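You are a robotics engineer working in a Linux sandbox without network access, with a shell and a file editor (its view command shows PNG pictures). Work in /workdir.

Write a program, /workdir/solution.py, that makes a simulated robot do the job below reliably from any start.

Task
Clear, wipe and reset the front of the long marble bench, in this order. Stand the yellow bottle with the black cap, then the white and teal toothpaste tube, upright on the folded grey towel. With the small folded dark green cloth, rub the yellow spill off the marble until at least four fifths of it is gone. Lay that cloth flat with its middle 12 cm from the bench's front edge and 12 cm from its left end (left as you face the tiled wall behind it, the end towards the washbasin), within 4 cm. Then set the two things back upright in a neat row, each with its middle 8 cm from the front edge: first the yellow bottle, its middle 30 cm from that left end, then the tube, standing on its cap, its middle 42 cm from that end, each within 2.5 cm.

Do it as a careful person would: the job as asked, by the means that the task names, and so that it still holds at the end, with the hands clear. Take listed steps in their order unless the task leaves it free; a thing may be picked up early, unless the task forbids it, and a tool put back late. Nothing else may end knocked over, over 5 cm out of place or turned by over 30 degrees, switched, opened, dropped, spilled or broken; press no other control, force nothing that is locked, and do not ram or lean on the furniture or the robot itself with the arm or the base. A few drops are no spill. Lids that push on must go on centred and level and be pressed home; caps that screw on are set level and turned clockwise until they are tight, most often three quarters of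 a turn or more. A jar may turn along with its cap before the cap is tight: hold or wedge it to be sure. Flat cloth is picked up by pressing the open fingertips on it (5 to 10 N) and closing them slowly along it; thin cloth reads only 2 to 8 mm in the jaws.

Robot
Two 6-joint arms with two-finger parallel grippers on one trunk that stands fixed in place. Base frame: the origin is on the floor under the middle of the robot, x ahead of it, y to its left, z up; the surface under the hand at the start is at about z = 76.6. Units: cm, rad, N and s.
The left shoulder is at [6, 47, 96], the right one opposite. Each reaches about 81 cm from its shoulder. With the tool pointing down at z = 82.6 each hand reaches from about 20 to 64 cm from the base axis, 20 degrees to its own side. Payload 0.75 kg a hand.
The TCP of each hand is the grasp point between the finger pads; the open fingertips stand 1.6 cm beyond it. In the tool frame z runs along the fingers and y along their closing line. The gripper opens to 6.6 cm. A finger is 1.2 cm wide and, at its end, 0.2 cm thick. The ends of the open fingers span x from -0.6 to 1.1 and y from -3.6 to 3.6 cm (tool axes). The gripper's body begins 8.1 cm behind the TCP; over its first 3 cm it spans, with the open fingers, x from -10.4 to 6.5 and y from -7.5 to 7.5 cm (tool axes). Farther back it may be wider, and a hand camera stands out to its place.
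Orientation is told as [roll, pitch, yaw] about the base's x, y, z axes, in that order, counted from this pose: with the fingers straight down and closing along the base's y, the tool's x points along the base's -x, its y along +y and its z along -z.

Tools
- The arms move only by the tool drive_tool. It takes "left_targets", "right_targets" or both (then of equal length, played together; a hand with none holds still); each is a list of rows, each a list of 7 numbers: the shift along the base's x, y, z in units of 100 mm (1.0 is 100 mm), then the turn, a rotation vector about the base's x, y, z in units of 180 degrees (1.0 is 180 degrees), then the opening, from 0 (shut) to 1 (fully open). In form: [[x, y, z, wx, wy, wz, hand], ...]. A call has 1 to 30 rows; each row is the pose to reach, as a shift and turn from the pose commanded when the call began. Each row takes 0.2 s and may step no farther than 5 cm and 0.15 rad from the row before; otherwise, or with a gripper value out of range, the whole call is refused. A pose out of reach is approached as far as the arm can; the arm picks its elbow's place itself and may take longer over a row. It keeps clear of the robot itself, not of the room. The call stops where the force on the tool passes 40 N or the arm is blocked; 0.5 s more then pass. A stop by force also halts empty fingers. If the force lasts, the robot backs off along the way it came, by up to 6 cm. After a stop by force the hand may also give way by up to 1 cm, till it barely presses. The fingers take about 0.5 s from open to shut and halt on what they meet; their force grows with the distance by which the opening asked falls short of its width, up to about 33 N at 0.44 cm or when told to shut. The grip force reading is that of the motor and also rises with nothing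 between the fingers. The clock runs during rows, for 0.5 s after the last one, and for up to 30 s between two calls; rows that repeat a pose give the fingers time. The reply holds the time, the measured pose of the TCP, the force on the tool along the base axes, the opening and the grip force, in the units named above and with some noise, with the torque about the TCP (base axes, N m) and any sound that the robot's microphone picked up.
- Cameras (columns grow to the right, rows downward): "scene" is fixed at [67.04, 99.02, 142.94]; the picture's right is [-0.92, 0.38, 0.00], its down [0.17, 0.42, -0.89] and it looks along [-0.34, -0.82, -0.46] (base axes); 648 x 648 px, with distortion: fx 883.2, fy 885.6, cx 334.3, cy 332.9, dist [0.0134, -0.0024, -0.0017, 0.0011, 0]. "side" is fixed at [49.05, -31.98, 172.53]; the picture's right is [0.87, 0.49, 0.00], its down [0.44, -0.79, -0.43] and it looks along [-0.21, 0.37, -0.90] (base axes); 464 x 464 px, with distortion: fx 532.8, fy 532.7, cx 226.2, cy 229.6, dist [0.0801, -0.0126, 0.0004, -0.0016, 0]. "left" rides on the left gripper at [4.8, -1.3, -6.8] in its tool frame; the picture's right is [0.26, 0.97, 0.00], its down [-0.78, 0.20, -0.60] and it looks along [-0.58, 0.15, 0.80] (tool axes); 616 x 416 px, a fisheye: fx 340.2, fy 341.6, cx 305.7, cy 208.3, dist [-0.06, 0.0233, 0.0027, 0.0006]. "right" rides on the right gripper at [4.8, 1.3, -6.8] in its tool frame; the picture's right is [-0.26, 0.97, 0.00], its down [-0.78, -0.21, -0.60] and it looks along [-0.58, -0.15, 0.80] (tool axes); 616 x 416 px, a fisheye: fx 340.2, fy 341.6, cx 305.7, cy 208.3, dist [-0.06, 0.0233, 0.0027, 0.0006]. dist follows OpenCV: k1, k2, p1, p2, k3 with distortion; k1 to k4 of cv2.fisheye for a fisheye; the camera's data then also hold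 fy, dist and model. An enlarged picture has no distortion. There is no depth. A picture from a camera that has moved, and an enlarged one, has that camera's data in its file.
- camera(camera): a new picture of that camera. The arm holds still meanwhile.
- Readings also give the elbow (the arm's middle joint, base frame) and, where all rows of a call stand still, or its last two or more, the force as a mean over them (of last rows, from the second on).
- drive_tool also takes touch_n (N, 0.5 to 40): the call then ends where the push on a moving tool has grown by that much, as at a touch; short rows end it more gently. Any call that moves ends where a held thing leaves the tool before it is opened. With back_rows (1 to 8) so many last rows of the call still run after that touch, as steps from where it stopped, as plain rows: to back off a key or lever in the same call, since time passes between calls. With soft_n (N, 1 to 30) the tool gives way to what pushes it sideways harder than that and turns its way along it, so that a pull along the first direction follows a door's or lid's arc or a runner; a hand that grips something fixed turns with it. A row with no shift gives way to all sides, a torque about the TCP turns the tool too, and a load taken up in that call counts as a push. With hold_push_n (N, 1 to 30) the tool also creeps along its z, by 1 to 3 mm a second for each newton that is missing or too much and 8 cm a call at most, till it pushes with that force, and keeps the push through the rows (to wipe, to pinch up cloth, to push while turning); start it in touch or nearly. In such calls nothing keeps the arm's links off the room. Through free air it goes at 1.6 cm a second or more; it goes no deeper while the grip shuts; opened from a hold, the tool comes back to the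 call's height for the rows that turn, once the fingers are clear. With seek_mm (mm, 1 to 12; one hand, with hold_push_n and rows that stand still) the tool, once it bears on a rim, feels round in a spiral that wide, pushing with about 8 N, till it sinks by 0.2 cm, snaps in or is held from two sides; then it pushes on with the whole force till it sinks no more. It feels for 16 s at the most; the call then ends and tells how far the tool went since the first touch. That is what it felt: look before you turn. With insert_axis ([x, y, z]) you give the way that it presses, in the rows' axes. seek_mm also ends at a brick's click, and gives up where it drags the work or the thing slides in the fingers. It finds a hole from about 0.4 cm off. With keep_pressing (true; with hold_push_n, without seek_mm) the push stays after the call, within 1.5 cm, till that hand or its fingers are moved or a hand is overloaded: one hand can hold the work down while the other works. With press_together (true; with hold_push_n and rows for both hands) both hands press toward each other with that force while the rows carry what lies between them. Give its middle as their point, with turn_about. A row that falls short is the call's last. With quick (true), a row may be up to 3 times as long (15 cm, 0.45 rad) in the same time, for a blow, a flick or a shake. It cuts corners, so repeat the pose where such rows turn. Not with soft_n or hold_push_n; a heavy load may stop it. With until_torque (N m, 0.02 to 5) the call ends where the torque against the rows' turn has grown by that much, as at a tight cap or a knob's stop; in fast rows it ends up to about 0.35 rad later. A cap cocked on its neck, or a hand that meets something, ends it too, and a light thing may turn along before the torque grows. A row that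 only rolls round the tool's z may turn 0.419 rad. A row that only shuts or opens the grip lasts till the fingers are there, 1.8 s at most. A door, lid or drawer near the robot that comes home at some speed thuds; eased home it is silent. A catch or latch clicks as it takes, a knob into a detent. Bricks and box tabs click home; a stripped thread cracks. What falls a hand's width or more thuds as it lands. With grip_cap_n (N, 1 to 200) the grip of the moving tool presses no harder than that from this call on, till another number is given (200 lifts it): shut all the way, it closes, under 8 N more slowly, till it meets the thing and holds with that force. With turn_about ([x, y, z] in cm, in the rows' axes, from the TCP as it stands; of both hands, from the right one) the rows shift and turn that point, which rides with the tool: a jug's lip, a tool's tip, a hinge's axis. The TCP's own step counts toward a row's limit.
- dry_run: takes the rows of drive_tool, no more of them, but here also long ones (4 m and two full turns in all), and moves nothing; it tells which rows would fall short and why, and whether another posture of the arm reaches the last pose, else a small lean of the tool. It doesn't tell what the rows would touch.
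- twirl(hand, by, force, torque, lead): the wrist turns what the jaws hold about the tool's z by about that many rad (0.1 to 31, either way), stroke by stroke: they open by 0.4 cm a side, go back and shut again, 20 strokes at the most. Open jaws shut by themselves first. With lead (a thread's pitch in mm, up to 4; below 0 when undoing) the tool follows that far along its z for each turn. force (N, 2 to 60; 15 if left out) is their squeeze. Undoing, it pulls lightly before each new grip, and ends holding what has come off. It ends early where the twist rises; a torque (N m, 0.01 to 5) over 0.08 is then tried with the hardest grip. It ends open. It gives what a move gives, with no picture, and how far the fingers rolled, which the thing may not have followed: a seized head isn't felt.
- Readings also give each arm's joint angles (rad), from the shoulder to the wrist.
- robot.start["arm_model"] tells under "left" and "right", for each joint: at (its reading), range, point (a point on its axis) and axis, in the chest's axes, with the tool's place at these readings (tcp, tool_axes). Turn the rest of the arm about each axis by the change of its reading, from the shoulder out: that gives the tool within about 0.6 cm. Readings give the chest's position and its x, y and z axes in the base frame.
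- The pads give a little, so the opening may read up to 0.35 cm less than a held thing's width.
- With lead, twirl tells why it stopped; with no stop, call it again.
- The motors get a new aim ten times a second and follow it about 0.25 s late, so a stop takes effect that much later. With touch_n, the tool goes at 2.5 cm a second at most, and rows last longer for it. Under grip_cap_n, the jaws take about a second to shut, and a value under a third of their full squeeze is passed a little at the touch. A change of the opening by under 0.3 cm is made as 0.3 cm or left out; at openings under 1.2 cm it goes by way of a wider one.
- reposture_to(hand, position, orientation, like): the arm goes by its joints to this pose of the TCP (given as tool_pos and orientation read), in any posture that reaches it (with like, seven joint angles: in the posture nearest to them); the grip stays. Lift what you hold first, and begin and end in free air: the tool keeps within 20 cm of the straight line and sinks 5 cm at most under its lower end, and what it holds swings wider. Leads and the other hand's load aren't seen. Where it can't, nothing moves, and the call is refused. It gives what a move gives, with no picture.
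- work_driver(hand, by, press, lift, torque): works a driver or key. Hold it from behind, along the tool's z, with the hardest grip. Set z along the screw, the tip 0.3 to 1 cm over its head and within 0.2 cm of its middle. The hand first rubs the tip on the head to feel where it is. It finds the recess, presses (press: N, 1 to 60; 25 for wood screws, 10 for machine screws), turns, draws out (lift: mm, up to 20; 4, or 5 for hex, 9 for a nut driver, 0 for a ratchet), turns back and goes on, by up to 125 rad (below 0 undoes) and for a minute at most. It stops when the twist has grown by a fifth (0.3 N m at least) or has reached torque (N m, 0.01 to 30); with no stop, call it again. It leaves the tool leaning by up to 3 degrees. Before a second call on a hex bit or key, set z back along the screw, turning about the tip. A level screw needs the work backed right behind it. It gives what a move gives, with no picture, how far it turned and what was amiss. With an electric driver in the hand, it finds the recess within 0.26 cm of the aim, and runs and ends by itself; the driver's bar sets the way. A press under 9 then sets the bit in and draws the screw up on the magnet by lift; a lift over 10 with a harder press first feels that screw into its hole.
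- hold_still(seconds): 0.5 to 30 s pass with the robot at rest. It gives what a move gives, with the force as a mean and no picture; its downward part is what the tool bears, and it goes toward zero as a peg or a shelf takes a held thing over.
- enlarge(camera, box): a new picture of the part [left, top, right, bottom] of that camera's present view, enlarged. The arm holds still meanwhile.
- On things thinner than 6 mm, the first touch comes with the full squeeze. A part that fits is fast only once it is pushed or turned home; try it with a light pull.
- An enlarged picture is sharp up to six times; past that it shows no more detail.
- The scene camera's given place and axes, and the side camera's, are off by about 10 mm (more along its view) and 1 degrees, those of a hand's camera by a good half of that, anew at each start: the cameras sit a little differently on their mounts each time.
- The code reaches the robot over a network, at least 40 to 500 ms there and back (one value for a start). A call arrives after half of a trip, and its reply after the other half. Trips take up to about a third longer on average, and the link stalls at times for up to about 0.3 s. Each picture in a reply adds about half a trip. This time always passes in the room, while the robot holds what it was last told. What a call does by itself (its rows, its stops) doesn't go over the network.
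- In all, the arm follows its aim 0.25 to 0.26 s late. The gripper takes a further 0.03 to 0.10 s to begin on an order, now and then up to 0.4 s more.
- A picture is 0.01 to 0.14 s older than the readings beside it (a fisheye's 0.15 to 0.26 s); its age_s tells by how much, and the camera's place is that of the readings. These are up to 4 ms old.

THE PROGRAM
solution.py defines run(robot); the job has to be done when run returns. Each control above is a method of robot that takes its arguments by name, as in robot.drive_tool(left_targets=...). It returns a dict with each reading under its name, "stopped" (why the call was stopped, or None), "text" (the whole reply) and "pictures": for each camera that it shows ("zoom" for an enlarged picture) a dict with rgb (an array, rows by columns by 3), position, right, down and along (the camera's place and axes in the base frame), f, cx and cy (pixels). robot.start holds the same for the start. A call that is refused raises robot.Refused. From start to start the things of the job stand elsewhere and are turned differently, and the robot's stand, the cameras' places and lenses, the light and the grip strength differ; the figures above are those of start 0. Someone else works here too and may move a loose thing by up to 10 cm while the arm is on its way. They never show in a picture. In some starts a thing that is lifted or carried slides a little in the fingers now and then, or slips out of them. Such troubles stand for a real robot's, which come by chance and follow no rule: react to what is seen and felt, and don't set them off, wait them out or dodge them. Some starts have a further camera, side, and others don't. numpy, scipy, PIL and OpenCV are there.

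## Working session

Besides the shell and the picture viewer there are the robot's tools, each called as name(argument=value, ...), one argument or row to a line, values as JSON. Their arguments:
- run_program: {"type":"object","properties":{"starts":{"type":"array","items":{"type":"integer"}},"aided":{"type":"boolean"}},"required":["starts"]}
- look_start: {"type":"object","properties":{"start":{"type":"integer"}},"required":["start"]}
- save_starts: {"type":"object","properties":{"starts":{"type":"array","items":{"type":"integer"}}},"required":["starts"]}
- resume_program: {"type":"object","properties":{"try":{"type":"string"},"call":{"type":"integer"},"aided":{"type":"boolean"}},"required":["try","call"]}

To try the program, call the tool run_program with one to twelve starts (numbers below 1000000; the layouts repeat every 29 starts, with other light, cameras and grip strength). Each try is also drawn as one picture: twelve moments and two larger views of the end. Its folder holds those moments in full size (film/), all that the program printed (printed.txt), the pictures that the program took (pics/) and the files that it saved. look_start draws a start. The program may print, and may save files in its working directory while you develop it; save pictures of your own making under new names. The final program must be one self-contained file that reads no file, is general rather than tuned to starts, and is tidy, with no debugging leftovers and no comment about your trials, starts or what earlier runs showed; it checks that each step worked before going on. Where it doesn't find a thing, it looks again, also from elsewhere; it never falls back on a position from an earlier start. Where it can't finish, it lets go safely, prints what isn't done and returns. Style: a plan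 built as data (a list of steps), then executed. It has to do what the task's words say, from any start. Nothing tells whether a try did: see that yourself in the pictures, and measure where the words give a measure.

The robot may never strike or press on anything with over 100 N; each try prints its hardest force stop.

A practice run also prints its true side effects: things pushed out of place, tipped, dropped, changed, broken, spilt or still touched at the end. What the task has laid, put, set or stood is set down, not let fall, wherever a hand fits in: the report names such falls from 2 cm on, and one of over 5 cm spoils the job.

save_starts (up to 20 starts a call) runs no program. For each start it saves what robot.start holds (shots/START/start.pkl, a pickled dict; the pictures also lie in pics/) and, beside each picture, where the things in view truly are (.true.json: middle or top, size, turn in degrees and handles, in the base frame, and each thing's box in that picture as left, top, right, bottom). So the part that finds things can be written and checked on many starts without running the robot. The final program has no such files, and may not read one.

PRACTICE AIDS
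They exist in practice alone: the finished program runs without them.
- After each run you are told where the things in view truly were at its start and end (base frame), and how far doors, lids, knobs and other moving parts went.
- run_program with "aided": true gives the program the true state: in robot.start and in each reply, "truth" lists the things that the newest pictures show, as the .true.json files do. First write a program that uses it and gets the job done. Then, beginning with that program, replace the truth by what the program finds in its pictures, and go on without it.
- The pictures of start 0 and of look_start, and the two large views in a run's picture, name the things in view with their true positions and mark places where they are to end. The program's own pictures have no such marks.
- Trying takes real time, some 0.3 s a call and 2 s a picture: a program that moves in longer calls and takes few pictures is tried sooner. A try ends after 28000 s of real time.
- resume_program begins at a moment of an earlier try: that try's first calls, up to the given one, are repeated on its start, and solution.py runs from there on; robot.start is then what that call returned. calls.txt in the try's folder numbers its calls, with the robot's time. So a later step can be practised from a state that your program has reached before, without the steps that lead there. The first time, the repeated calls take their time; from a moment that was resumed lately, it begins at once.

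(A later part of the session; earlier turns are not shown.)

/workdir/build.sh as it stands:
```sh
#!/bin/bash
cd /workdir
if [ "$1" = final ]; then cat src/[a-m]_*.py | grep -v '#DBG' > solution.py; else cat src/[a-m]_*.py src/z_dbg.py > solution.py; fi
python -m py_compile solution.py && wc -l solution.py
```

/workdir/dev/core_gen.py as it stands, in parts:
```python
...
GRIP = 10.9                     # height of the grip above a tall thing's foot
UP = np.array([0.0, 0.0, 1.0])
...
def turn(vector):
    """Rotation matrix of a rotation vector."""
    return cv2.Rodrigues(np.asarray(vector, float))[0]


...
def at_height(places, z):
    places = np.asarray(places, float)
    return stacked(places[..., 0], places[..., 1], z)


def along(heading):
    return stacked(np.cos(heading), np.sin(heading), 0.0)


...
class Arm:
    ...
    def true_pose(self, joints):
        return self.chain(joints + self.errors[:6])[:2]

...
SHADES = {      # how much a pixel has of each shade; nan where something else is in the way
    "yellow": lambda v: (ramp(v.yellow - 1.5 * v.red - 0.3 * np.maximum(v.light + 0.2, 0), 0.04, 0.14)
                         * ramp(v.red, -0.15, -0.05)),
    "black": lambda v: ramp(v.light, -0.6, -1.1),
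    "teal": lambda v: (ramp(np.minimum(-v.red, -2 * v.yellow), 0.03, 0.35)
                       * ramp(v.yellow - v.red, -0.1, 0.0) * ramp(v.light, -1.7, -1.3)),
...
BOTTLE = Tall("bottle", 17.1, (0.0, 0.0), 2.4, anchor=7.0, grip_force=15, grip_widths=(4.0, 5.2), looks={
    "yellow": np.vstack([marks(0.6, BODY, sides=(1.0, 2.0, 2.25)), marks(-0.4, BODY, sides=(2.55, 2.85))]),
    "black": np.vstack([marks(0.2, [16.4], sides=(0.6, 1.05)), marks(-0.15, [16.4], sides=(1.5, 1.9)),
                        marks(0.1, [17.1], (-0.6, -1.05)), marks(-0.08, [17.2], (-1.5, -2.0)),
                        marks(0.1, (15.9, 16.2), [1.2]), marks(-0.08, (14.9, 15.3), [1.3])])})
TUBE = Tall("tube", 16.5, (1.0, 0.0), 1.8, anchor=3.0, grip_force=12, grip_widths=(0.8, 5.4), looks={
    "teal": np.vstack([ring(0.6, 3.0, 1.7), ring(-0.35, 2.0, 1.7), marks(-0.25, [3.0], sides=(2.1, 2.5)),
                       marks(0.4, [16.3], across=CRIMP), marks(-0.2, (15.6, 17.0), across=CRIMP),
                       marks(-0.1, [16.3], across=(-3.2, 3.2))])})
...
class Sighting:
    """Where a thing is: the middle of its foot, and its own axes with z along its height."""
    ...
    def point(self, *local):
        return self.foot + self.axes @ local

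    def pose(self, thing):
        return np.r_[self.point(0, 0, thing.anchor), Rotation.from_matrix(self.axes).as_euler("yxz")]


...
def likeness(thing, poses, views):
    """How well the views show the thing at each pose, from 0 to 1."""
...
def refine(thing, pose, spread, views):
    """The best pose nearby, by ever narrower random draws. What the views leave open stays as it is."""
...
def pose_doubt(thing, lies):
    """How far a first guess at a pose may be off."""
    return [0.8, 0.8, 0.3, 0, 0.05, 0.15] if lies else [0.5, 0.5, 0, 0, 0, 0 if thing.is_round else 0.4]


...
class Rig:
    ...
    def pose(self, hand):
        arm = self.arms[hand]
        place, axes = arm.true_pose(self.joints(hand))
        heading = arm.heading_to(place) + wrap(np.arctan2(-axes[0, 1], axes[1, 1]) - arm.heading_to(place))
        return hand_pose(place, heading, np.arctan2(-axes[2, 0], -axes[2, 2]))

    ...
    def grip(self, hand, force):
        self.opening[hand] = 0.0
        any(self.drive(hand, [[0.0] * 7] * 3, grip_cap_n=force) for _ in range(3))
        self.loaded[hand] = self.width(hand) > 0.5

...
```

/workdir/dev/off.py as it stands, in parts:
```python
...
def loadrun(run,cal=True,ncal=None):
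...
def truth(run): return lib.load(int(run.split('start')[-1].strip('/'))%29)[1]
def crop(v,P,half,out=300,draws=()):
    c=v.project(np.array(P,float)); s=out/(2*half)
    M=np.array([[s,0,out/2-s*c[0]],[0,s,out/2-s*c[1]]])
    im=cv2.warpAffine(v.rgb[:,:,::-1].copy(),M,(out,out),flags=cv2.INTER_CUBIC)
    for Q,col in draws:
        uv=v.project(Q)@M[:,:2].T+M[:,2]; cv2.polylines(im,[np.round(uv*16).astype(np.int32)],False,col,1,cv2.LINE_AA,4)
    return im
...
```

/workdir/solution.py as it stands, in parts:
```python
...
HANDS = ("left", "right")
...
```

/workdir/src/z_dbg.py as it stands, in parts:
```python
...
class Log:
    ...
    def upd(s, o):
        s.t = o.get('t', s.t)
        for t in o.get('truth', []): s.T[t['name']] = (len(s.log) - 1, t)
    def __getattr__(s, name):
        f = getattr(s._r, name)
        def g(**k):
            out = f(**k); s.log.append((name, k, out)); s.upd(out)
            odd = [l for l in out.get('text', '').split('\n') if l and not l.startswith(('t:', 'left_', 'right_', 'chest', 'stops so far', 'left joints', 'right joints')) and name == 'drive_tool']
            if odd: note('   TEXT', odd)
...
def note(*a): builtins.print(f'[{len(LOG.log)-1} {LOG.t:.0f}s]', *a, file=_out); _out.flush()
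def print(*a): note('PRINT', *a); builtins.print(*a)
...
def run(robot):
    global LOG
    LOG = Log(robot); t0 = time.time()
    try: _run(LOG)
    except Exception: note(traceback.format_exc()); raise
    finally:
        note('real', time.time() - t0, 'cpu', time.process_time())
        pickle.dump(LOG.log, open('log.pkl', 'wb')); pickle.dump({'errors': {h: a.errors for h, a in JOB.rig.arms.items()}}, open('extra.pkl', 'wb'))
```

```bash
cd /workdir && python - <<'E'
s=open('src/z_dbg.py').read()
s=s.replace("""        for t in o.get('truth', []): s.T[t['name']] = (len(s.log) - 1, t)
""","""        for t in o.get('truth', []):
            old = s.T.get(t['name']); s.T[t['name']] = (len(s.log) - 1, t)
            if old and 'centre' in t and 'cap' not in t['name'] and 'left_tool_pos' in o:
                d = np.linalg.norm(np.array(t['centre']) - old[1]['centre']); near = min(np.linalg.norm(np.array(t['centre']) - o[h + '_tool_pos']) for h in HANDS)
                if d > 1.5 and near > 7: note('   MOVED', t['name'], old[0], old[1]['centre'], '->', t['centre'], 'tilt', t.get('tilt'), 'hands', o['left_tool_pos'], o['right_tool_pos'])
""")
s=s.replace("        note('real', time.time() - t0, 'cpu', time.process_time())","        import resource; note('real', time.time() - t0, 'cpu', time.process_time(), 'MB', resource.getrusage(0).ru_maxrss // 1024)")
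open('src/z_dbg.py','w').write(s)
E
./build.sh; cat > dev/sum.sh <<'E'
#!/bin/bash
# summary of runs
for r in "$@"; do echo "== $r $(tail -n1 $r/out.txt | cut -c1-90)"; grep -E "PRINT|MOVED|TEXT|Traceback|Error|raise" $r/out.txt | grep -v "job is done" | cut -c1-220
grep -E "\] held" $r/out.txt | grep truth | sed -E 's/.*held ([a-z])[a-z]+ .*up \[ *([-0-9.]+) +([-0-9.]+) +([-0-9.]+) *\] tilt ([0-9]+).*/\4 \5/' | awk '{if($1<m)m=$1; if($2>t)t=$2} END{printf "  hang %.1f tilt %d", m, t}'
grep -E "\] down|   down" $r/out.txt | sed -E 's/.*, ([-0-9.]+)\]/\1/' | awk '{if($1>m)m=$1} END{printf " push %.0f", m}'
grep -E "\] confirm (bottle|tube)" $r/out.txt | sed -E 's/.* s ([0-9.]+).*/\1/' | sort -n | head -2 | tr '\n' ' ' | sed 's/^/ conf /'
grep "\] spill" $r/out.txt | awk '{printf " sp %s",$4}'; grep "calibration" $r/out.txt | awk '{printf " cal %.4f %s",$4,$5}'; echo; done
E
chmod +x dev/sum.sh; dev/sum.sh runs/012_start7
```

```text
1402 solution.py
== runs/012_start7 [292 566s] real 1769.725332736969 cpu 148.705535134
[80 133s]    TEXT ['stopped in row 3 (right hand): the held thing left the tool; the commanded pose is now the measured one']
[80 133s] PRINT stand the bottle on the towel: the right hand was stopped: stopped in row 3 (right hand): the held thing left the tool; the commanded pose is now the measured one
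[169 295s]    TEXT ["right hand out of reach, approached as far as the arm can: row 1 (row 1: the arm can't take that pose from this posture; short by 0.0 cm and 0.07 rad)"]
[255 500s]    TEXT ["right hand out of reach, approached as far as the arm can: row 1 (row 1: the arm can't take that pose from this posture; short by 0.0 cm and 0.087 rad)"]
  hang -4.0 tilt 4 push 29 conf 0.35 0.46  sp 66.40000000000002 sp 0.0 cal 0.0031 3832
```

run_program(
  starts=[4,8,9,10,11,12,13,14],
  aided=true,
)

```text
start 4: the program ran to its end; ended at 541 s after 292 calls; force stops 0; side effects: none; picture: runs/013_start4/film.png
truly, at the start (base frame, cm): hand wash bottle middle [36.7, 22.3, 85.0], turned -84.0 degrees; folded hand towel middle [36.4, -18.7, 79.3], turned -85.0 degrees; toothpaste tube middle [38.0, 4.0, 84.8], turned 0.0 degrees; folded cleaning cloth middle [51.0, 4.0, 77.6], turned 0.0 degrees; front of the bench top [36.0, -25.0, 76.6], turned 0.0 degrees; bottle cap middle [36.7, 22.3, 93.0], turned -84.0 degrees; bar of soap middle [58.0, 33.0, 79.0], turned -90.0 degrees; soap dish middle [58.0, 33.0, 77.8], turned -90.0 degrees; open tin of marble wax middle [67.5, 27.5, 78.1], turned -90.0 degrees; rinsing beaker middle [70.0, 17.0, 81.0], turned 0.0 degrees; basin plug middle [71.0, 37.0, 78.1], turned 0.0 degrees; lid of the wax tin middle [64.0, 5.0, 77.0], turned 0.0 degrees; top left drawer middle [45.1, 18.4, 62.8], slid to 0.0 (shut 0.0, open 42.0); lid middle [60.0, -19.0, 81.4], turned -90.0 degrees; soap pump middle [83.8, 33.0, 91.9], slid to -0.0 (shut 0.0, open 1.3); face cream jar middle [60.0, -19.0, 79.1], turned -90.0 degrees
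truly, at the end (base frame, cm): hand wash bottle middle [31.1, 12.2, 85.0], turned -28.0 degrees; folded hand towel middle [36.4, -18.7, 79.3], turned -85.0 degrees; toothpaste tube middle [31.2, 0.2, 84.8], turned 60.0 degrees; folded cleaning cloth middle [36.0, 30.1, 77.6], turned 21.0 degrees; front of the bench top [36.0, -25.0, 76.6], turned 0.0 degrees; bottle cap middle [31.1, 12.2, 93.0], turned -28.0 degrees; bar of soap middle [58.0, 33.0, 79.0], turned -90.0 degrees
truly, parts that move: top left drawer slides from 0 (shut) to 420 (open) mm: 0 at the start, 0 to 0 on the way, 0 at the end; soap pump slides from 0 (shut) to 13 (open) mm: -0 at the start, -0 to -0 on the way, -0 at the end; top centre drawer slides from 0 (shut) to 420 (open) mm: 0 at the start, 0 to 0 on the way, 0 at the end; spray bottle trigger turns from 0 (shut) to 20 (open) degrees: -0 at the start, -0 to -0 on the way, -0 at the end
The tube has slid in the fingers; it is set down for a new grip.
The job is done.

start 8: the program ran to its end; ended at 538 s after 269 calls; force stops 0; side effects: none; picture: runs/013_start8/film.png
truly, at the start (base frame, cm): hand wash bottle middle [38.0, 17.0, 85.0], turned 0.0 degrees; folded hand towel middle [34.0, -35.0, 79.3], turned -82.0 degrees; toothpaste tube middle [37.1, -0.7, 84.8], turned 10.0 degrees; folded cleaning cloth middle [50.8, 3.3, 77.6], turned 82.0 degrees; bottle cap middle [38.0, 17.0, 93.0], turned 0.0 degrees; bar of soap middle [58.0, 28.0, 79.0], turned -90.0 degrees; soap dish middle [58.0, 28.0, 77.8], turned -90.0 degrees; open tin of marble wax middle [67.5, 22.5, 78.1], turned -90.0 degrees; rinsing beaker middle [70.0, 12.0, 81.0], turned 0.0 degrees; top left drawer middle [45.1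, 13.4, 62.8], slid to 0.0 (shut 0.0, open 42.0); lid of the wax tin middle [64.0, 0.0, 77.0], turned 0.0 degrees; basin plug middle [71.0, 32.0, 78.1], turned 0.0 degrees; lid middle [60.0, -24.0, 81.4], turned -90.0 degrees
truly, at the end (base frame, cm): hand wash bottle middle [31.0, 7.2, 85.0], turned -66.0 degrees; folded hand towel middle [33.9, -35.1, 79.3], turned -82.0 degrees; toothpaste tube middle [30.2, -4.7, 84.8], turned 58.0 degrees; folded cleaning cloth middle [35.2, 24.6, 77.6], turned 122.0 degrees; bottle cap middle [31.0, 7.2, 93.0], turned -66.0 degrees
truly, parts that move: top left drawer slides from 0 (shut) to 420 (open) mm: 0 at the start, 0 to 0 on the way, 0 at the end; top centre drawer slides from 0 (shut) to 420 (open) mm: 0 at the start, 0 to 0 on the way, 0 at the end; soap pump slides from 0 (shut) to 13 (open) mm: -0 at the start, -0 to -0 on the way, -0 at the end; spray bottle trigger turns from 0 (shut) to 20 (open) degrees: -0 at the start, -0 to -0 on the way, -0 at the end
The job is done.

start 9: the program ran to its end; ended at 583 s after 270 calls; force stops 0; side effects: none; picture: runs/013_start9/film.png
truly, at the start (base frame, cm): hand wash bottle middle [41.9, 17.4, 85.0], turned -100.0 degrees; folded hand towel middle [39.1, -26.3, 79.3], turned 148.0 degrees; toothpaste tube middle [41.2, -2.2, 84.8], turned 110.0 degrees; folded cleaning cloth middle [56.0, -1.0, 77.6], turned 0.0 degrees; front of the bench top [41.0, -30.0, 76.6], turned 0.0 degrees; bottle cap middle [41.9, 17.4, 93.0], turned -100.0 degrees
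truly, at the end (base frame, cm): hand wash bottle middle [35.7, 7.2, 85.0], turned -168.0 degrees; folded hand towel middle [39.1, -26.3, 79.3], turned 148.0 degrees; toothpaste tube middle [35.8, -4.6, 84.8], turned 53.0 degrees; folded cleaning cloth middle [40.6, 25.0, 77.6], turned 21.0 degrees; bottle cap middle [35.7, 7.2, 93.0], turned -168.0 degrees
truly, parts that move: top centre drawer slides from 0 (shut) to 420 (open) mm: 0 at the start, 0 to 0 on the way, 0 at the end; top left drawer slides from 0 (shut) to 420 (open) mm: 0 at the start, 0 to 0 on the way, 0 at the end; middle left drawer slides from 0 (shut) to 420 (open) mm: 0 at the start, 0 to 0 on the way, 0 at the end; spray bottle trigger turns from 0 (shut) to 20 (open) degrees: -0 at the start, -0 to -0 on the way, -0 at the end
The job is done.

start 10: the program ran to its end; ended at 473 s after 243 calls; force stops 0; side effects: none; picture: runs/013_start10/film.png
truly, at the start (base frame, cm): hand wash bottle middle [38.0, 12.0, 85.0], turned 0.0 degrees; folded hand towel middle [35.8, -30.8, 79.3], turned 82.0 degrees; toothpaste tube middle [38.0, -6.0, 84.8], turned 0.0 degrees; folded cleaning cloth middle [51.0, -6.0, 77.6], turned 0.0 degrees; front of the bench top [36.0, -35.0, 76.6], turned 0.0 degrees; bottle cap middle [38.0, 12.0, 93.0], turned 0.0 degrees; lid middle [60.0, -29.0, 81.4], turned -90.0 degrees; face cream jar middle [60.0, -29.0, 79.1], turned -90.0 degrees; bar of soap middle [58.0, 23.0, 79.0], turned -90.0 degrees; soap dish middle [58.0, 23.0, 77.8], turned -90.0 degrees; lid of the wax tin middle [64.0, -5.0, 77.0], turned 0.0 degrees; top left drawer middle [45.1, 8.4, 62.8], slid to 0.0 (shut 0.0, open 42.0); open tin of marble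 wax middle [67.5, 17.5, 78.1], turned -90.0 degrees; rinsing beaker middle [70.0, 7.0, 81.0], turned 0.0 degrees; salts scoop middle [71.5, -27.0, 78.1], turned 85.0 degrees; top centre drawer middle [45.2, -35.0, 62.7], slid to 0.0 (shut 0.0, open 42.0)
truly, at the end (base frame, cm): hand wash bottle middle [31.1, 2.4, 85.0], turned -13.0 degrees; folded hand towel middle [35.8, -30.8, 79.3], turned 83.0 degrees; toothpaste tube middle [30.6, -10.2, 84.8], turned 55.0 degrees; folded cleaning cloth middle [35.2, 19.8, 77.6], turned 69.0 degrees; bottle cap middle [31.1, 2.4, 93.0], turned -13.0 degrees
truly, parts that move: top left drawer slides from 0 (shut) to 420 (open) mm: 0 at the start, 0 to 0 on the way, 0 at the end; top centre drawer slides from 0 (shut) to 420 (open) mm: 0 at the start, 0 to 0 on the way, 0 at the end; spray bottle trigger turns from 0 (shut) to 20 (open) degrees: -0 at the start, -0 to -0 on the way, -0 at the end; soap pump slides from 0 (shut) to 13 (open) mm: -0 at the start, -0 to -0 on the way, -0 at the end; middle left drawer slides from 0 (shut) to 420 (open) mm: 0 at the start, 0 to 0 on the way, 0 at the end
The job is done.

start 11: the program ran to its end; ended at 550 s after 271 calls; force stops 0; side effects: none; picture: runs/013_start11/film.png
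truly, at the start (base frame, cm): hand wash bottle middle [40.0, 18.1, 85.0], turned 36.0 degrees; folded hand towel middle [36.5, -30.2, 79.3], turned -98.0 degrees; toothpaste tube middle [38.0, -1.0, 84.8], turned 0.0 degrees; folded cleaning cloth middle [51.0, -1.0, 77.6], turned 0.0 degrees; front of the bench top [36.0, -30.0, 76.6], turned 0.0 degrees; bottle cap middle [40.0, 18.1, 93.0], turned 36.0 degrees; lid middle [60.0, -24.0, 81.4], turned -90.0 degrees; face cream jar middle [60.0, -24.0, 79.1], turned -90.0 degrees; bar of soap middle [58.0, 28.0, 79.0], turned -90.0 degrees; soap dish middle [58.0, 28.0, 77.8], turned -90.0 degrees; lid of the wax tin middle [64.0, 0.0, 77.0], turned 0.0 degrees
truly, at the end (base frame, cm): hand wash bottle middle [31.3, 7.6, 85.0], turned -12.0 degrees; folded hand towel middle [36.4, -30.3, 79.3], turned -98.0 degrees; toothpaste tube middle [30.7, -4.7, 84.8], turned 60.0 degrees; folded cleaning cloth middle [35.5, 25.2, 77.6], turned 26.0 degrees; front of the bench top [36.0, -30.0, 76.6], turned 0.0 degrees; bottle cap middle [31.3, 7.6, 93.0], turned -12.0 degrees
truly, parts that move: top centre drawer slides from 0 (shut) to 420 (open) mm: 0 at the start, 0 to 0 on the way, 0 at the end; top left drawer slides from 0 (shut) to 420 (open) mm: 0 at the start, 0 to 0 on the way, 0 at the end; soap pump slides from 0 (shut) to 13 (open) mm: -0 at the start, -0 to -0 on the way, -0 at the end; spray bottle trigger turns from 0 (shut) to 20 (open) degrees: -0 at the start, -0 to -0 on the way, -0 at the end
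The job is done.

start 12: the program ran to its end; ended at 559 s after 267 calls; force stops 0; side effects: none; picture: runs/013_start12/film.png
truly, at the start (base frame, cm): hand wash bottle middle [39.9, 21.9, 85.0], turned 174.0 degrees; folded hand towel middle [36.1, -25.9, 79.3], turned 166.0 degrees; toothpaste tube middle [38.1, 2.9, 84.8], turned 59.0 degrees; folded cleaning cloth middle [51.0, 4.0, 77.6], turned 0.0 degrees; front of the bench top [36.0, -25.0, 76.6], turned 0.0 degrees; bottle cap middle [39.9, 21.9, 93.0], turned 174.0 degrees; lid middle [60.0, -19.0, 81.4], turned -90.0 degrees; bar of soap middle [58.0, 33.0, 79.0], turned -90.0 degrees; soap dish middle [58.0, 33.0, 77.8], turned -90.0 degrees; face cream jar middle [60.0, -19.0, 79.1], turned -90.0 degrees; lid of the wax tin middle [64.0, 5.0, 77.0], turned 0.0 degrees; open tin of marble wax middle [67.5, 27.5, 78.1], turned -90.0 degrees; rinsing beaker middle [70.0, 17.0, 81.0], turned 0.0 degrees
truly, at the end (base frame, cm): hand wash bottle middle [31.0, 11.5, 85.0], turned 153.0 degrees; folded hand towel middle [36.1, -25.9, 79.3], turned 166.0 degrees; toothpaste tube middle [31.4, 0.2, 84.8], turned 63.0 degrees; folded cleaning cloth middle [35.7, 29.2, 77.6], turned -43.0 degrees; bottle cap middle [31.0, 11.5, 93.0], turned 153.0 degrees; bar of soap middle [58.0, 33.0, 79.0], turned -90.0 degrees
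truly, parts that move: top centre drawer slides from 0 (shut) to 420 (open) mm: 0 at the start, 0 to 0 on the way, 0 at the end; top left drawer slides from 0 (shut) to 420 (open) mm: 0 at the start, 0 to 0 on the way, 0 at the end; soap pump slides from 0 (shut) to 13 (open) mm: -0 at the start, -0 to -0 on the way, -0 at the end; spray bottle trigger turns from 0 (shut) to 20 (open) degrees: -0 at the start, -0 to -0 on the way, -0 at the end; middle left drawer slides from 0 (shut) to 420 (open) mm: 0 at the start, 0 to 0 on the way, 0 at the end
The job is done.

start 13: the program ran to its end; ended at 441 s after 226 calls; force stops 0; side effects: folded cloth was laid on the spill, not wiped over it; picture: runs/013_start13/film.png
truly, at the start (base frame, cm): hand wash bottle middle [36.4, 18.6, 85.0], turned -133.0 degrees; folded hand towel middle [34.1, -28.6, 79.3], turned 120.0 degrees; toothpaste tube middle [37.1, -1.9, 84.8], turned -63.0 degrees; folded cleaning cloth middle [51.0, -1.0, 77.6], turned 0.0 degrees; front of the bench top [36.0, -30.0, 76.6], turned 0.0 degrees; bottle cap middle [36.4, 18.6, 93.0], turned -133.0 degrees; lid middle [60.0, -24.0, 81.4], turned -90.0 degrees; face cream jar middle [60.0, -24.0, 79.1], turned -90.0 degrees; lid of the wax tin middle [64.0, 0.0, 77.0], turned 0.0 degrees; bar of soap middle [58.0, 28.0, 79.0], turned -90.0 degrees
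truly, at the end (base frame, cm): hand wash bottle middle [35.1, -33.1, 90.5], turned 144.0 degrees; folded hand towel middle [34.1, -28.6, 79.3], turned 120.0 degrees; toothpaste tube middle [37.1, -1.9, 84.8], turned -63.0 degrees; folded cleaning cloth middle [51.0, -1.0, 77.6], turned 0.0 degrees; bottle cap middle [35.1, -33.1, 98.5], turned 144.0 degrees
truly, parts that move: top centre drawer slides from 0 (shut) to 420 (open) mm: 0 at the start, 0 to 0 on the way, 0 at the end; top left drawer slides from 0 (shut) to 420 (open) mm: 0 at the start, 0 to 0 on the way, 0 at the end; soap pump slides from 0 (shut) to 13 (open) mm: -0 at the start, -0 to -0 on the way, -0 at the end; spray bottle trigger turns from 0 (shut) to 20 (open) degrees: -0 at the start, -0 to -0 on the way, -0 at the end
Trying to stand the tube on the towel: the tube is not where it was.
Trying to stand the tube on the towel: the tube is not where it was.
Trying to stand the tube on the towel: the tube is not where it was.
Trying to stand the tube on the towel: the tube is not where it was.
Trying to stand the tube on the towel: the tube is not where it was.
Trying to stand the tube on the towel: the tube is not where it was.
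Not done: stand the tube on the towel; rub the spill off; lay the cloth at the left end; set the bottle back; set the tube back; check the result.

start 14: the program ran to its end; ended at 506 s after 267 calls; force stops 0; side effects: none; picture: runs/013_start14/film.png
truly, at the start (base frame, cm): hand wash bottle middle [43.0, 18.2, 85.0], turned -169.0 degrees; folded hand towel middle [41.9, -24.5, 79.3], turned 0.0 degrees; toothpaste tube middle [44.3, -1.6, 84.8], turned -89.0 degrees; folded cleaning cloth middle [56.0, -1.0, 77.6], turned 0.0 degrees; front of the bench top [41.0, -30.0, 76.6], turned 0.0 degrees; bottle cap middle [43.0, 18.2, 93.0], turned -169.0 degrees; bar of soap middle [63.0, 28.0, 79.0], turned -90.0 degrees; soap dish middle [63.0, 28.0, 77.8], turned -90.0 degrees; top left drawer middle [50.1, 13.4, 62.8], slid to 0.0 (shut 0.0, open 42.0); open tin of marble wax middle [72.5, 22.5, 78.1], turned -90.0 degrees
truly, at the end (base frame, cm): hand wash bottle middle [36.1, 7.4, 85.0], turned -165.0 degrees; folded hand towel middle [41.9, -24.5, 79.3], turned 0.0 degrees; toothpaste tube middle [35.8, -5.2, 84.8], turned -118.0 degrees; folded cleaning cloth middle [40.5, 24.8, 77.6], turned 22.0 degrees; bottle cap middle [36.1, 7.4, 93.0], turned -165.0 degrees
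truly, parts that move: top left drawer slides from 0 (shut) to 420 (open) mm: 0 at the start, 0 to 0 on the way, 0 at the end; top centre drawer slides from 0 (shut) to 420 (open) mm: 0 at the start, 0 to 0 on the way, 0 at the end; spray bottle trigger turns from 0 (shut) to 20 (open) degrees: -0 at the start, -0 to -0 on the way, -0 at the end; soap pump slides from 0 (shut) to 13 (open) mm: -0 at the start, -0 to -0 on the way, -0 at the end
The job is done.
```

```bash
cd /workdir; dev/sum.sh runs/013_start*; grep -E "tube" runs/013_start13/out.txt | cut -c1-170 | head -20; grep -E "calib|corner" runs/013_start13/out.txt
```

```text
== runs/013_start10 [243 473s] real 909.6898193359375 cpu 82.544848845 MB 356
  hang -2.6 tilt 4 push 14 conf 0.41 0.47  sp 155.4 sp 76.9 sp 0.0 cal 0.0035 3767
== runs/013_start11 [271 550s] real 1070.9257447719574 cpu 84.26912509 MB 356
  hang -3.2 tilt 5 push 15 conf 0.39 0.56  sp 168.3 sp 69.9 sp 0.0 cal 0.0028 3903
== runs/013_start12 [267 558s] real 1029.9537100791931 cpu 81.024023075 MB 356
  hang -2.6 tilt 2 push 13 conf 0.47 0.47  sp 130.8 sp 66.6 sp 0.0 cal 0.0031 3652
== runs/013_start13 [226 441s] real 817.1154615879059 cpu 97.820832172 MB 356
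[117 203s] PRINT Trying to stand the tube on the towel: the tube is not where it was.
[138 247s] PRINT Trying to stand the tube on the towel: the tube is not where it was.
[159 295s] PRINT Trying to stand the tube on the towel: the tube is not where it was.
[180 339s] PRINT Trying to stand the tube on the towel: the tube is not where it was.
[201 384s] PRINT Trying to stand the tube on the towel: the tube is not where it was.
[222 429s] PRINT Trying to stand the tube on the towel: the tube is not where it was.
[226 441s] PRINT Not done: stand the tube on the towel; rub the spill off; lay the cloth at the left end; set the bottle back; set the tube back; check the result.
  hang -2.9 tilt 5 push 15 conf 0.27 0.29  sp 109.8 cal 0.0029 3902
== runs/013_start14 [267 506s] real 974.8102073669434 cpu 79.815497812 MB 356
  hang -3.0 tilt 10 push 15 conf 0.33 0.40  sp 161.7 sp 69.4 sp 0.0 cal 0.0028 3744
== runs/013_start4 [292 541s] real 1040.4537060260773 cpu 83.745040476 MB 356
[233 448s] PRINT The tube has slid in the fingers; it is set down for a new grip.
  hang -6.1 tilt 2 push 14 conf 0.54 0.54  sp 124.6 sp 81.3 sp 0.0 cal 0.0027 3843
== runs/013_start8 [269 538s] real 1057.6292521953583 cpu 81.621936563 MB 356
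  hang -2.8 tilt 4 push 18 conf 0.42 0.44  sp 155.2 sp 68.6 sp 0.0 cal 0.0029 3885
== runs/013_start9 [270 583s] real 1069.2663042545319 cpu 81.411103016 MB 356
  hang -3.0 tilt 4 push 14 conf 0.54 0.54  sp 133.9 sp 65.0 sp 0.0 cal 0.0025 3899
[44 73s] found tube [37.16 -1.85 76.6 ] yaw 118 tilt 0 s 0.56 | truth@44 err [0.06 0.05 0.05] yaw -63.0 tilt 0
[49 112s]   other tube [37.11 -1.88 76.6 ] yaw 118 tilt 0 s 0.66 | truth@49 err [0.01 0.02 0.05] yaw -63.0 tilt 0
[72 138s]   other tube [37.22 -1.84 76.6 ] yaw 116 tilt 0 s 0.53 | truth@72 err [0.12 0.06 0.05] yaw -63.0 tilt 0
[77 146s]   other tube [36.72 -1.7  76.6 ] yaw 118 tilt 0 s 0.21 | truth@77 err [-0.38  0.2   0.05] yaw -63.0 tilt 0
[112 192s]   other tube [37.03 -2.01 76.6 ] yaw 118 tilt 0 s 0.38 | truth@112 err [-0.07 -0.11  0.05] yaw -63.0 tilt 0
[112 192s] ===== stand the tube on the towel
[112 192s] leg tube right [37.16 -1.85 87.5   1.88  0.44] [ 31.25 -23.84  93.    -0.04   0.44] [2.59 2.51]
[117 203s] confirm tube [37.11 -1.75 76.6 ] yaw 112 tilt 0 s 0.27 | truth@117 err [0.01 0.15 0.05] yaw -63.0 tilt 0
[117 203s] PRINT Trying to stand the tube on the towel: the tube is not where it was.
[133 232s] found tube [37.19 -1.86 76.6 ] yaw 118 tilt 0 s 0.54 | truth@133 err [0.09 0.04 0.05] yaw -63.0 tilt 0
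[133 232s] leg tube right [37.19 -1.86 87.5   1.88  0.44] [ 31.25 -24.04  93.    -0.05   0.44] [2.51 2.51]
[138 247s] confirm tube [37.21 -1.82 76.6 ] yaw 111 tilt 0 s 0.29 | truth@138 err [0.11 0.08 0.05] yaw -63.0 tilt 0
[138 247s] PRINT Trying to stand the tube on the towel: the tube is not where it was.
[154 276s] found tube [37.21 -1.88 76.6 ] yaw 117 tilt 0 s 0.52 | truth@154 err [0.11 0.02 0.05] yaw -63.0 tilt 0
[154 276s] leg tube right [37.21 -1.88 87.5   1.88  0.44] [ 31.25 -24.04  93.    -0.05   0.44] [2.5  2.51]
[159 295s] confirm tube [37.3  -1.96 76.6 ] yaw 112 tilt 0 s 0.31 | truth@159 err [ 0.2  -0.06  0.05] yaw -63.0 tilt 0
[159 295s] PRINT Trying to stand the tube on the towel: the tube is not where it was.
[175 324s] found tube [37.19 -1.77 76.6 ] yaw 116 tilt 0 s 0.53 | truth@175 err [0.09 0.13 0.05] yaw -63.0 tilt 0
[175 324s] leg tube right [37.19 -1.77 87.5   1.88  0.44] [ 31.25 -24.04  93.    -0.05   0.44] [2.51 2.53]
[180 339s] confirm tube [37.21 -1.83 76.6 ] yaw 113 tilt 0 s 0.30 | truth@180 err [0.11 0.07 0.05] yaw -63.0 tilt 0
[44 73s] calibration 0.002915191460362759 3902
[44 73s] corner  [23.  37.  76.6] yaw 0 tilt 0 s 0.87 | err [0. 0.]
```

```bash
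cd /workdir && cat > dev/t22.py <<'E'
import sys; sys.path.insert(0,'dev')
from off import *
ims=[]
for run,idx in (('runs/013_start13',(116,117)),('runs/013_start14',None)):
    log,arms,views=loadrun(run)
    if idx is None:
        l=[l for l in open(run+'/out.txt') if 'confirm tube' in l]; l.sort(key=lambda x:float(x.split(' s ')[1][:4])); i=int(l[0][1:].split()[0]); idx=(i-1,i); print(l[0])
    for v in views:
        if v.i in idx:
            t=v.truth['toothpaste tube']; w=Sighting(at_height(t['centre'],t['foot_top_z'][0]),turn(np.radians(t['yaw'])*UP))
            w=refine(TUBE,w.pose(TUBE),pose_doubt(TUBE,False),[v]); print(v.i,w.score)
            im=v.rgb[:,:,::-1].copy(); ims.append(cv2.resize(im,(444,300)))
            d=np.linalg.norm(w.foot-v.place); half=340*11/d
            ims.append(crop(v,w.point(0,0,8),half))
            rgb=v.rgb; v.rgb=(np.dstack([SHADES['teal'](v)]*3)*255).astype(np.uint8); ims.append(crop(v,w.point(0,0,8),half)); v.rgb=rgb
cv2.imwrite('dev/m.png',np.vstack([np.hstack(ims[i:i+3]) for i in range(0,len(ims),3)]))
E
python dev/t22.py; grep -B12 -A12 "tilt 10" runs/013_start14/out.txt | cut -c1-170 | head -40
```

```text
116 0.3685831903151536
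117 0.047670321884245026
[137 232s] confirm tube [ 47.68 -24.9   82.1 ] yaw 107 tilt 0 s 0.33 | truth@137 err [-0.02  1.   -0.05] yaw -73.0 tilt 0

136 0.4709875522190028
137 0.03716296565775969
[108 195s] confirm tube [44.36 -1.3  76.6 ] yaw 91 tilt 0 s 0.47 | truth@108 err [0.06 0.3  0.05] yaw -89.0 tilt 0
[113 204s] held tube right [44.42 -1.06 87.54  1.52  0.53] w 2.04 | truth@113 fwd/side/up [-0.57  0.49 -2.64] tilt 3 foot 76.6
[117 208s] held tube right [44.46 -0.94 92.62  1.52  0.52] w 2.02 | truth@117 fwd/side/up [-0.59  0.44 -2.62] tilt 2 foot 81.7
[117 208s] in hand tube [44.7  -1.59 81.68] yaw 94 tilt 3 s 0.52 | truth@117 err [ 0.44  0.26 -0.09] yaw -89.0 tilt 2
[123 216s] held tube right [ 47.23 -24.02  96.32   1.82   0.53] w 2.02 | truth@123 fwd/side/up [-0.39  0.44 -2.72] tilt 2 foot 85.3
[123 216s] in hand tube [ 46.88 -22.86  85.57] yaw 102 tilt 9 s 0.40 | truth@123 err [0.31 0.45 0.13] yaw -72.0 tilt 2
[126 218s] held tube right [ 46.98 -24.4   95.68   1.82   0.38] w 2.02 | truth@126 fwd/side/up [-0.7   0.48 -2.48] tilt 9 foot 84.6
[126 218s] in hand tube [ 46.85 -25.13  85.05] yaw 101 tilt 4 s 0.42 | truth@126 err [0.52 0.57 0.08] yaw -72.0 tilt 9
[129 223s]    down 1.19 -0.23 [3.1, 1.6, 4.2]
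[130 224s]    down 0.66 -0.53 [4.1, 0.9, 5.3]
[131 225s]    down 0.39 -0.27 [4.8, 0.2, 7.0]
[132 227s]    down 0.33 -0.06 [11.9, 3.7, 14.0]
[132 227s] held tube right [ 47.42 -23.68  93.07   1.81   0.39] w 2.02 | truth@132 fwd/side/up [-0.75  0.41 -2.57] tilt 10 foot 81.9
[137 232s]   other bottle [ 36.39 -24.42  82.1 ] yaw 127 tilt 0 s 0.57 | truth@137 err [ 0.49 -0.22 -0.  ] yaw 172.0 tilt 0
[137 232s] confirm tube [ 47.68 -24.9   82.1 ] yaw 107 tilt 0 s 0.33 | truth@137 err [-0.02  1.   -0.05] yaw -73.0 tilt 0
[137 232s] ===== rub the spill off
[147 254s] found cloth [56.4 -0.8 76.6] yaw 0 tilt 0 s 0.83 | truth@147 err [0.4 0.2 0. ] yaw 0.0 tilt 0
[147 254s] spill 69.4 [42.46  8.25 76.6 ] unseen 0.0
[147 254s] slide left 2.95 [56.11 -0.65 80.46 -0.46  0.73] [[42.5, -0.7], [42.5, 22.3], [39.5, 22.3], [39.5, -0.7], [43.5, -0.7], [43.5, 22.3], [41.5, -0.7], [41.5, 25.0]
[151 269s] confirm cloth [56.  -0.2 76.6] yaw 0 tilt 0 s 0.87 | truth@151 err [0.  0.8 0. ] yaw 0.0 tilt 0
[153 275s] pressed [ 0.3  -0.43  0.05 -0.01  0.02] [-14.8, 13.4, 12.2]
[158 307s] slid [ 0.74 -1.23  0.17 -0.01  0.04] [11.9, -13.5, 14.7]
[170 331s] found cloth [44.  24.2 76.6] yaw 20 tilt 0 s 0.82 | truth@170 err [0.4 0.3 0. ] yaw 21.0 tilt 0
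[170 331s] spill 0.0 0 unseen 0.0
[170 331s] ===== lay the cloth at the left end
```

View /workdir/dev/m.png

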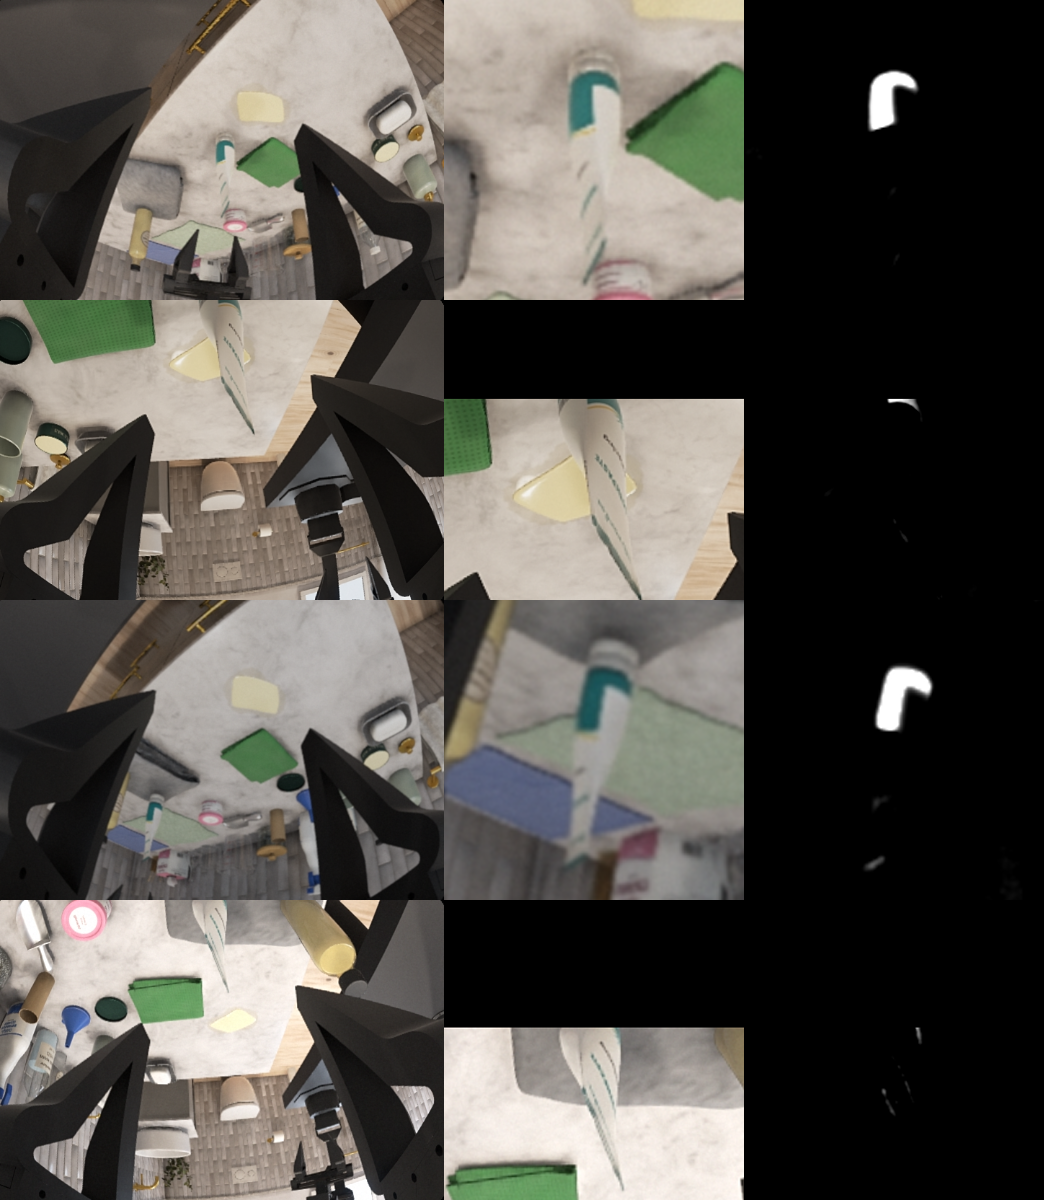

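```bash
cd /workdir && cat > dev/t23.py <<'E'
import sys,re; sys.path.insert(0,'dev')
from off import *
NAMES = {'bottle': 'hand wash bottle', 'tube': 'toothpaste tube'}
def fh(thing, grip, yaw, views, span):
    pitches, hangs = np.mgrid[-span:span+0.01:0.06, GRIP - 1:GRIP + 5:0.4].reshape(2, -1)
    turned = Rotation.from_rotvec(np.outer(pitches, along(grip[3] + np.pi / 2))) * Rotation.from_rotvec(yaw * UP)
    poses = np.c_[grip[:3] + (thing.anchor - hangs)[:, None] * turned.apply(UP), turned.as_euler("yxz")]
    best = poses[(likeness(thing, poses, views) - 0.1 * np.abs(pitches)).argmax()]
    return refine(thing, best, [0.35, 0.35, 0.4, 0.025, 0.025, 0 if thing.is_round else 0.2], views)
R={'b':[],'t':[]}
for run in sys.argv[1:]:
    log,arms,views=loadrun(run); vs=views[22:]; T={}
    for a,b in zip(vs,vs[1:]):
        T.update(a.truth); T.update(b.truth)
        if b.i!=a.i+1 or min(a.width,b.width)>5.5: continue
        o=a if a.width<b.width else b
        thing=BOTTLE if o.width>4.2 else TUBE; t=T[NAMES[thing.name]]
        place,axes=o.arm.true_pose(o.joints); heading=np.arctan2(-axes[0,1],axes[1,1]); g=np.r_[place,heading,0]
        u,w=fh(thing,g,heading,[a,b],0),fh(thing,g,heading,[a,b],0.9)
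        R[thing.name[0]].append((u.score,w.score-u.score,np.degrees(np.arcsin(w.axes[:,2]@along(heading))),u.foot[2]-t['foot_top_z'][0],t['tilt']))
for k,r in R.items():
    r=np.array(r); print(k,len(r),'min score',np.sort(r[:,0])[:4],'dz',np.percentile(r[:,3],[0,5,50,95,100])); print(r[np.argsort(-r[:,1])[:5]])
E
python dev/t23.py runs/013_start* runs/012_start{0,3,5,6,7}
```

```text
b 59 min score [0.3  0.44 0.45 0.45] dz [-0.65 -0.51 -0.05  0.61  1.28]
[[ 0.58  0.04 -4.03  0.12  3.  ]
 [ 0.5   0.04 -4.16  0.26  4.  ]
 [ 0.55  0.03 -3.31  0.09  5.  ]
 [ 0.45  0.02  3.49 -0.18  1.  ]
 [ 0.3   0.02  7.38  0.61  1.  ]]
t 40 min score [0.37 0.37 0.39 0.41] dz [-0.5  -0.18  0.05  0.38  0.45]
[[ 0.37  0.01  3.27  0.32  9.  ]
 [ 0.45  0.01  6.04 -0.1   0.  ]
 [ 0.52  0.    2.98 -0.1   1.  ]
 [ 0.39  0.   -7.37 -0.21  2.  ]
 [ 0.45  0.    2.68 -0.07  2.  ]]
```

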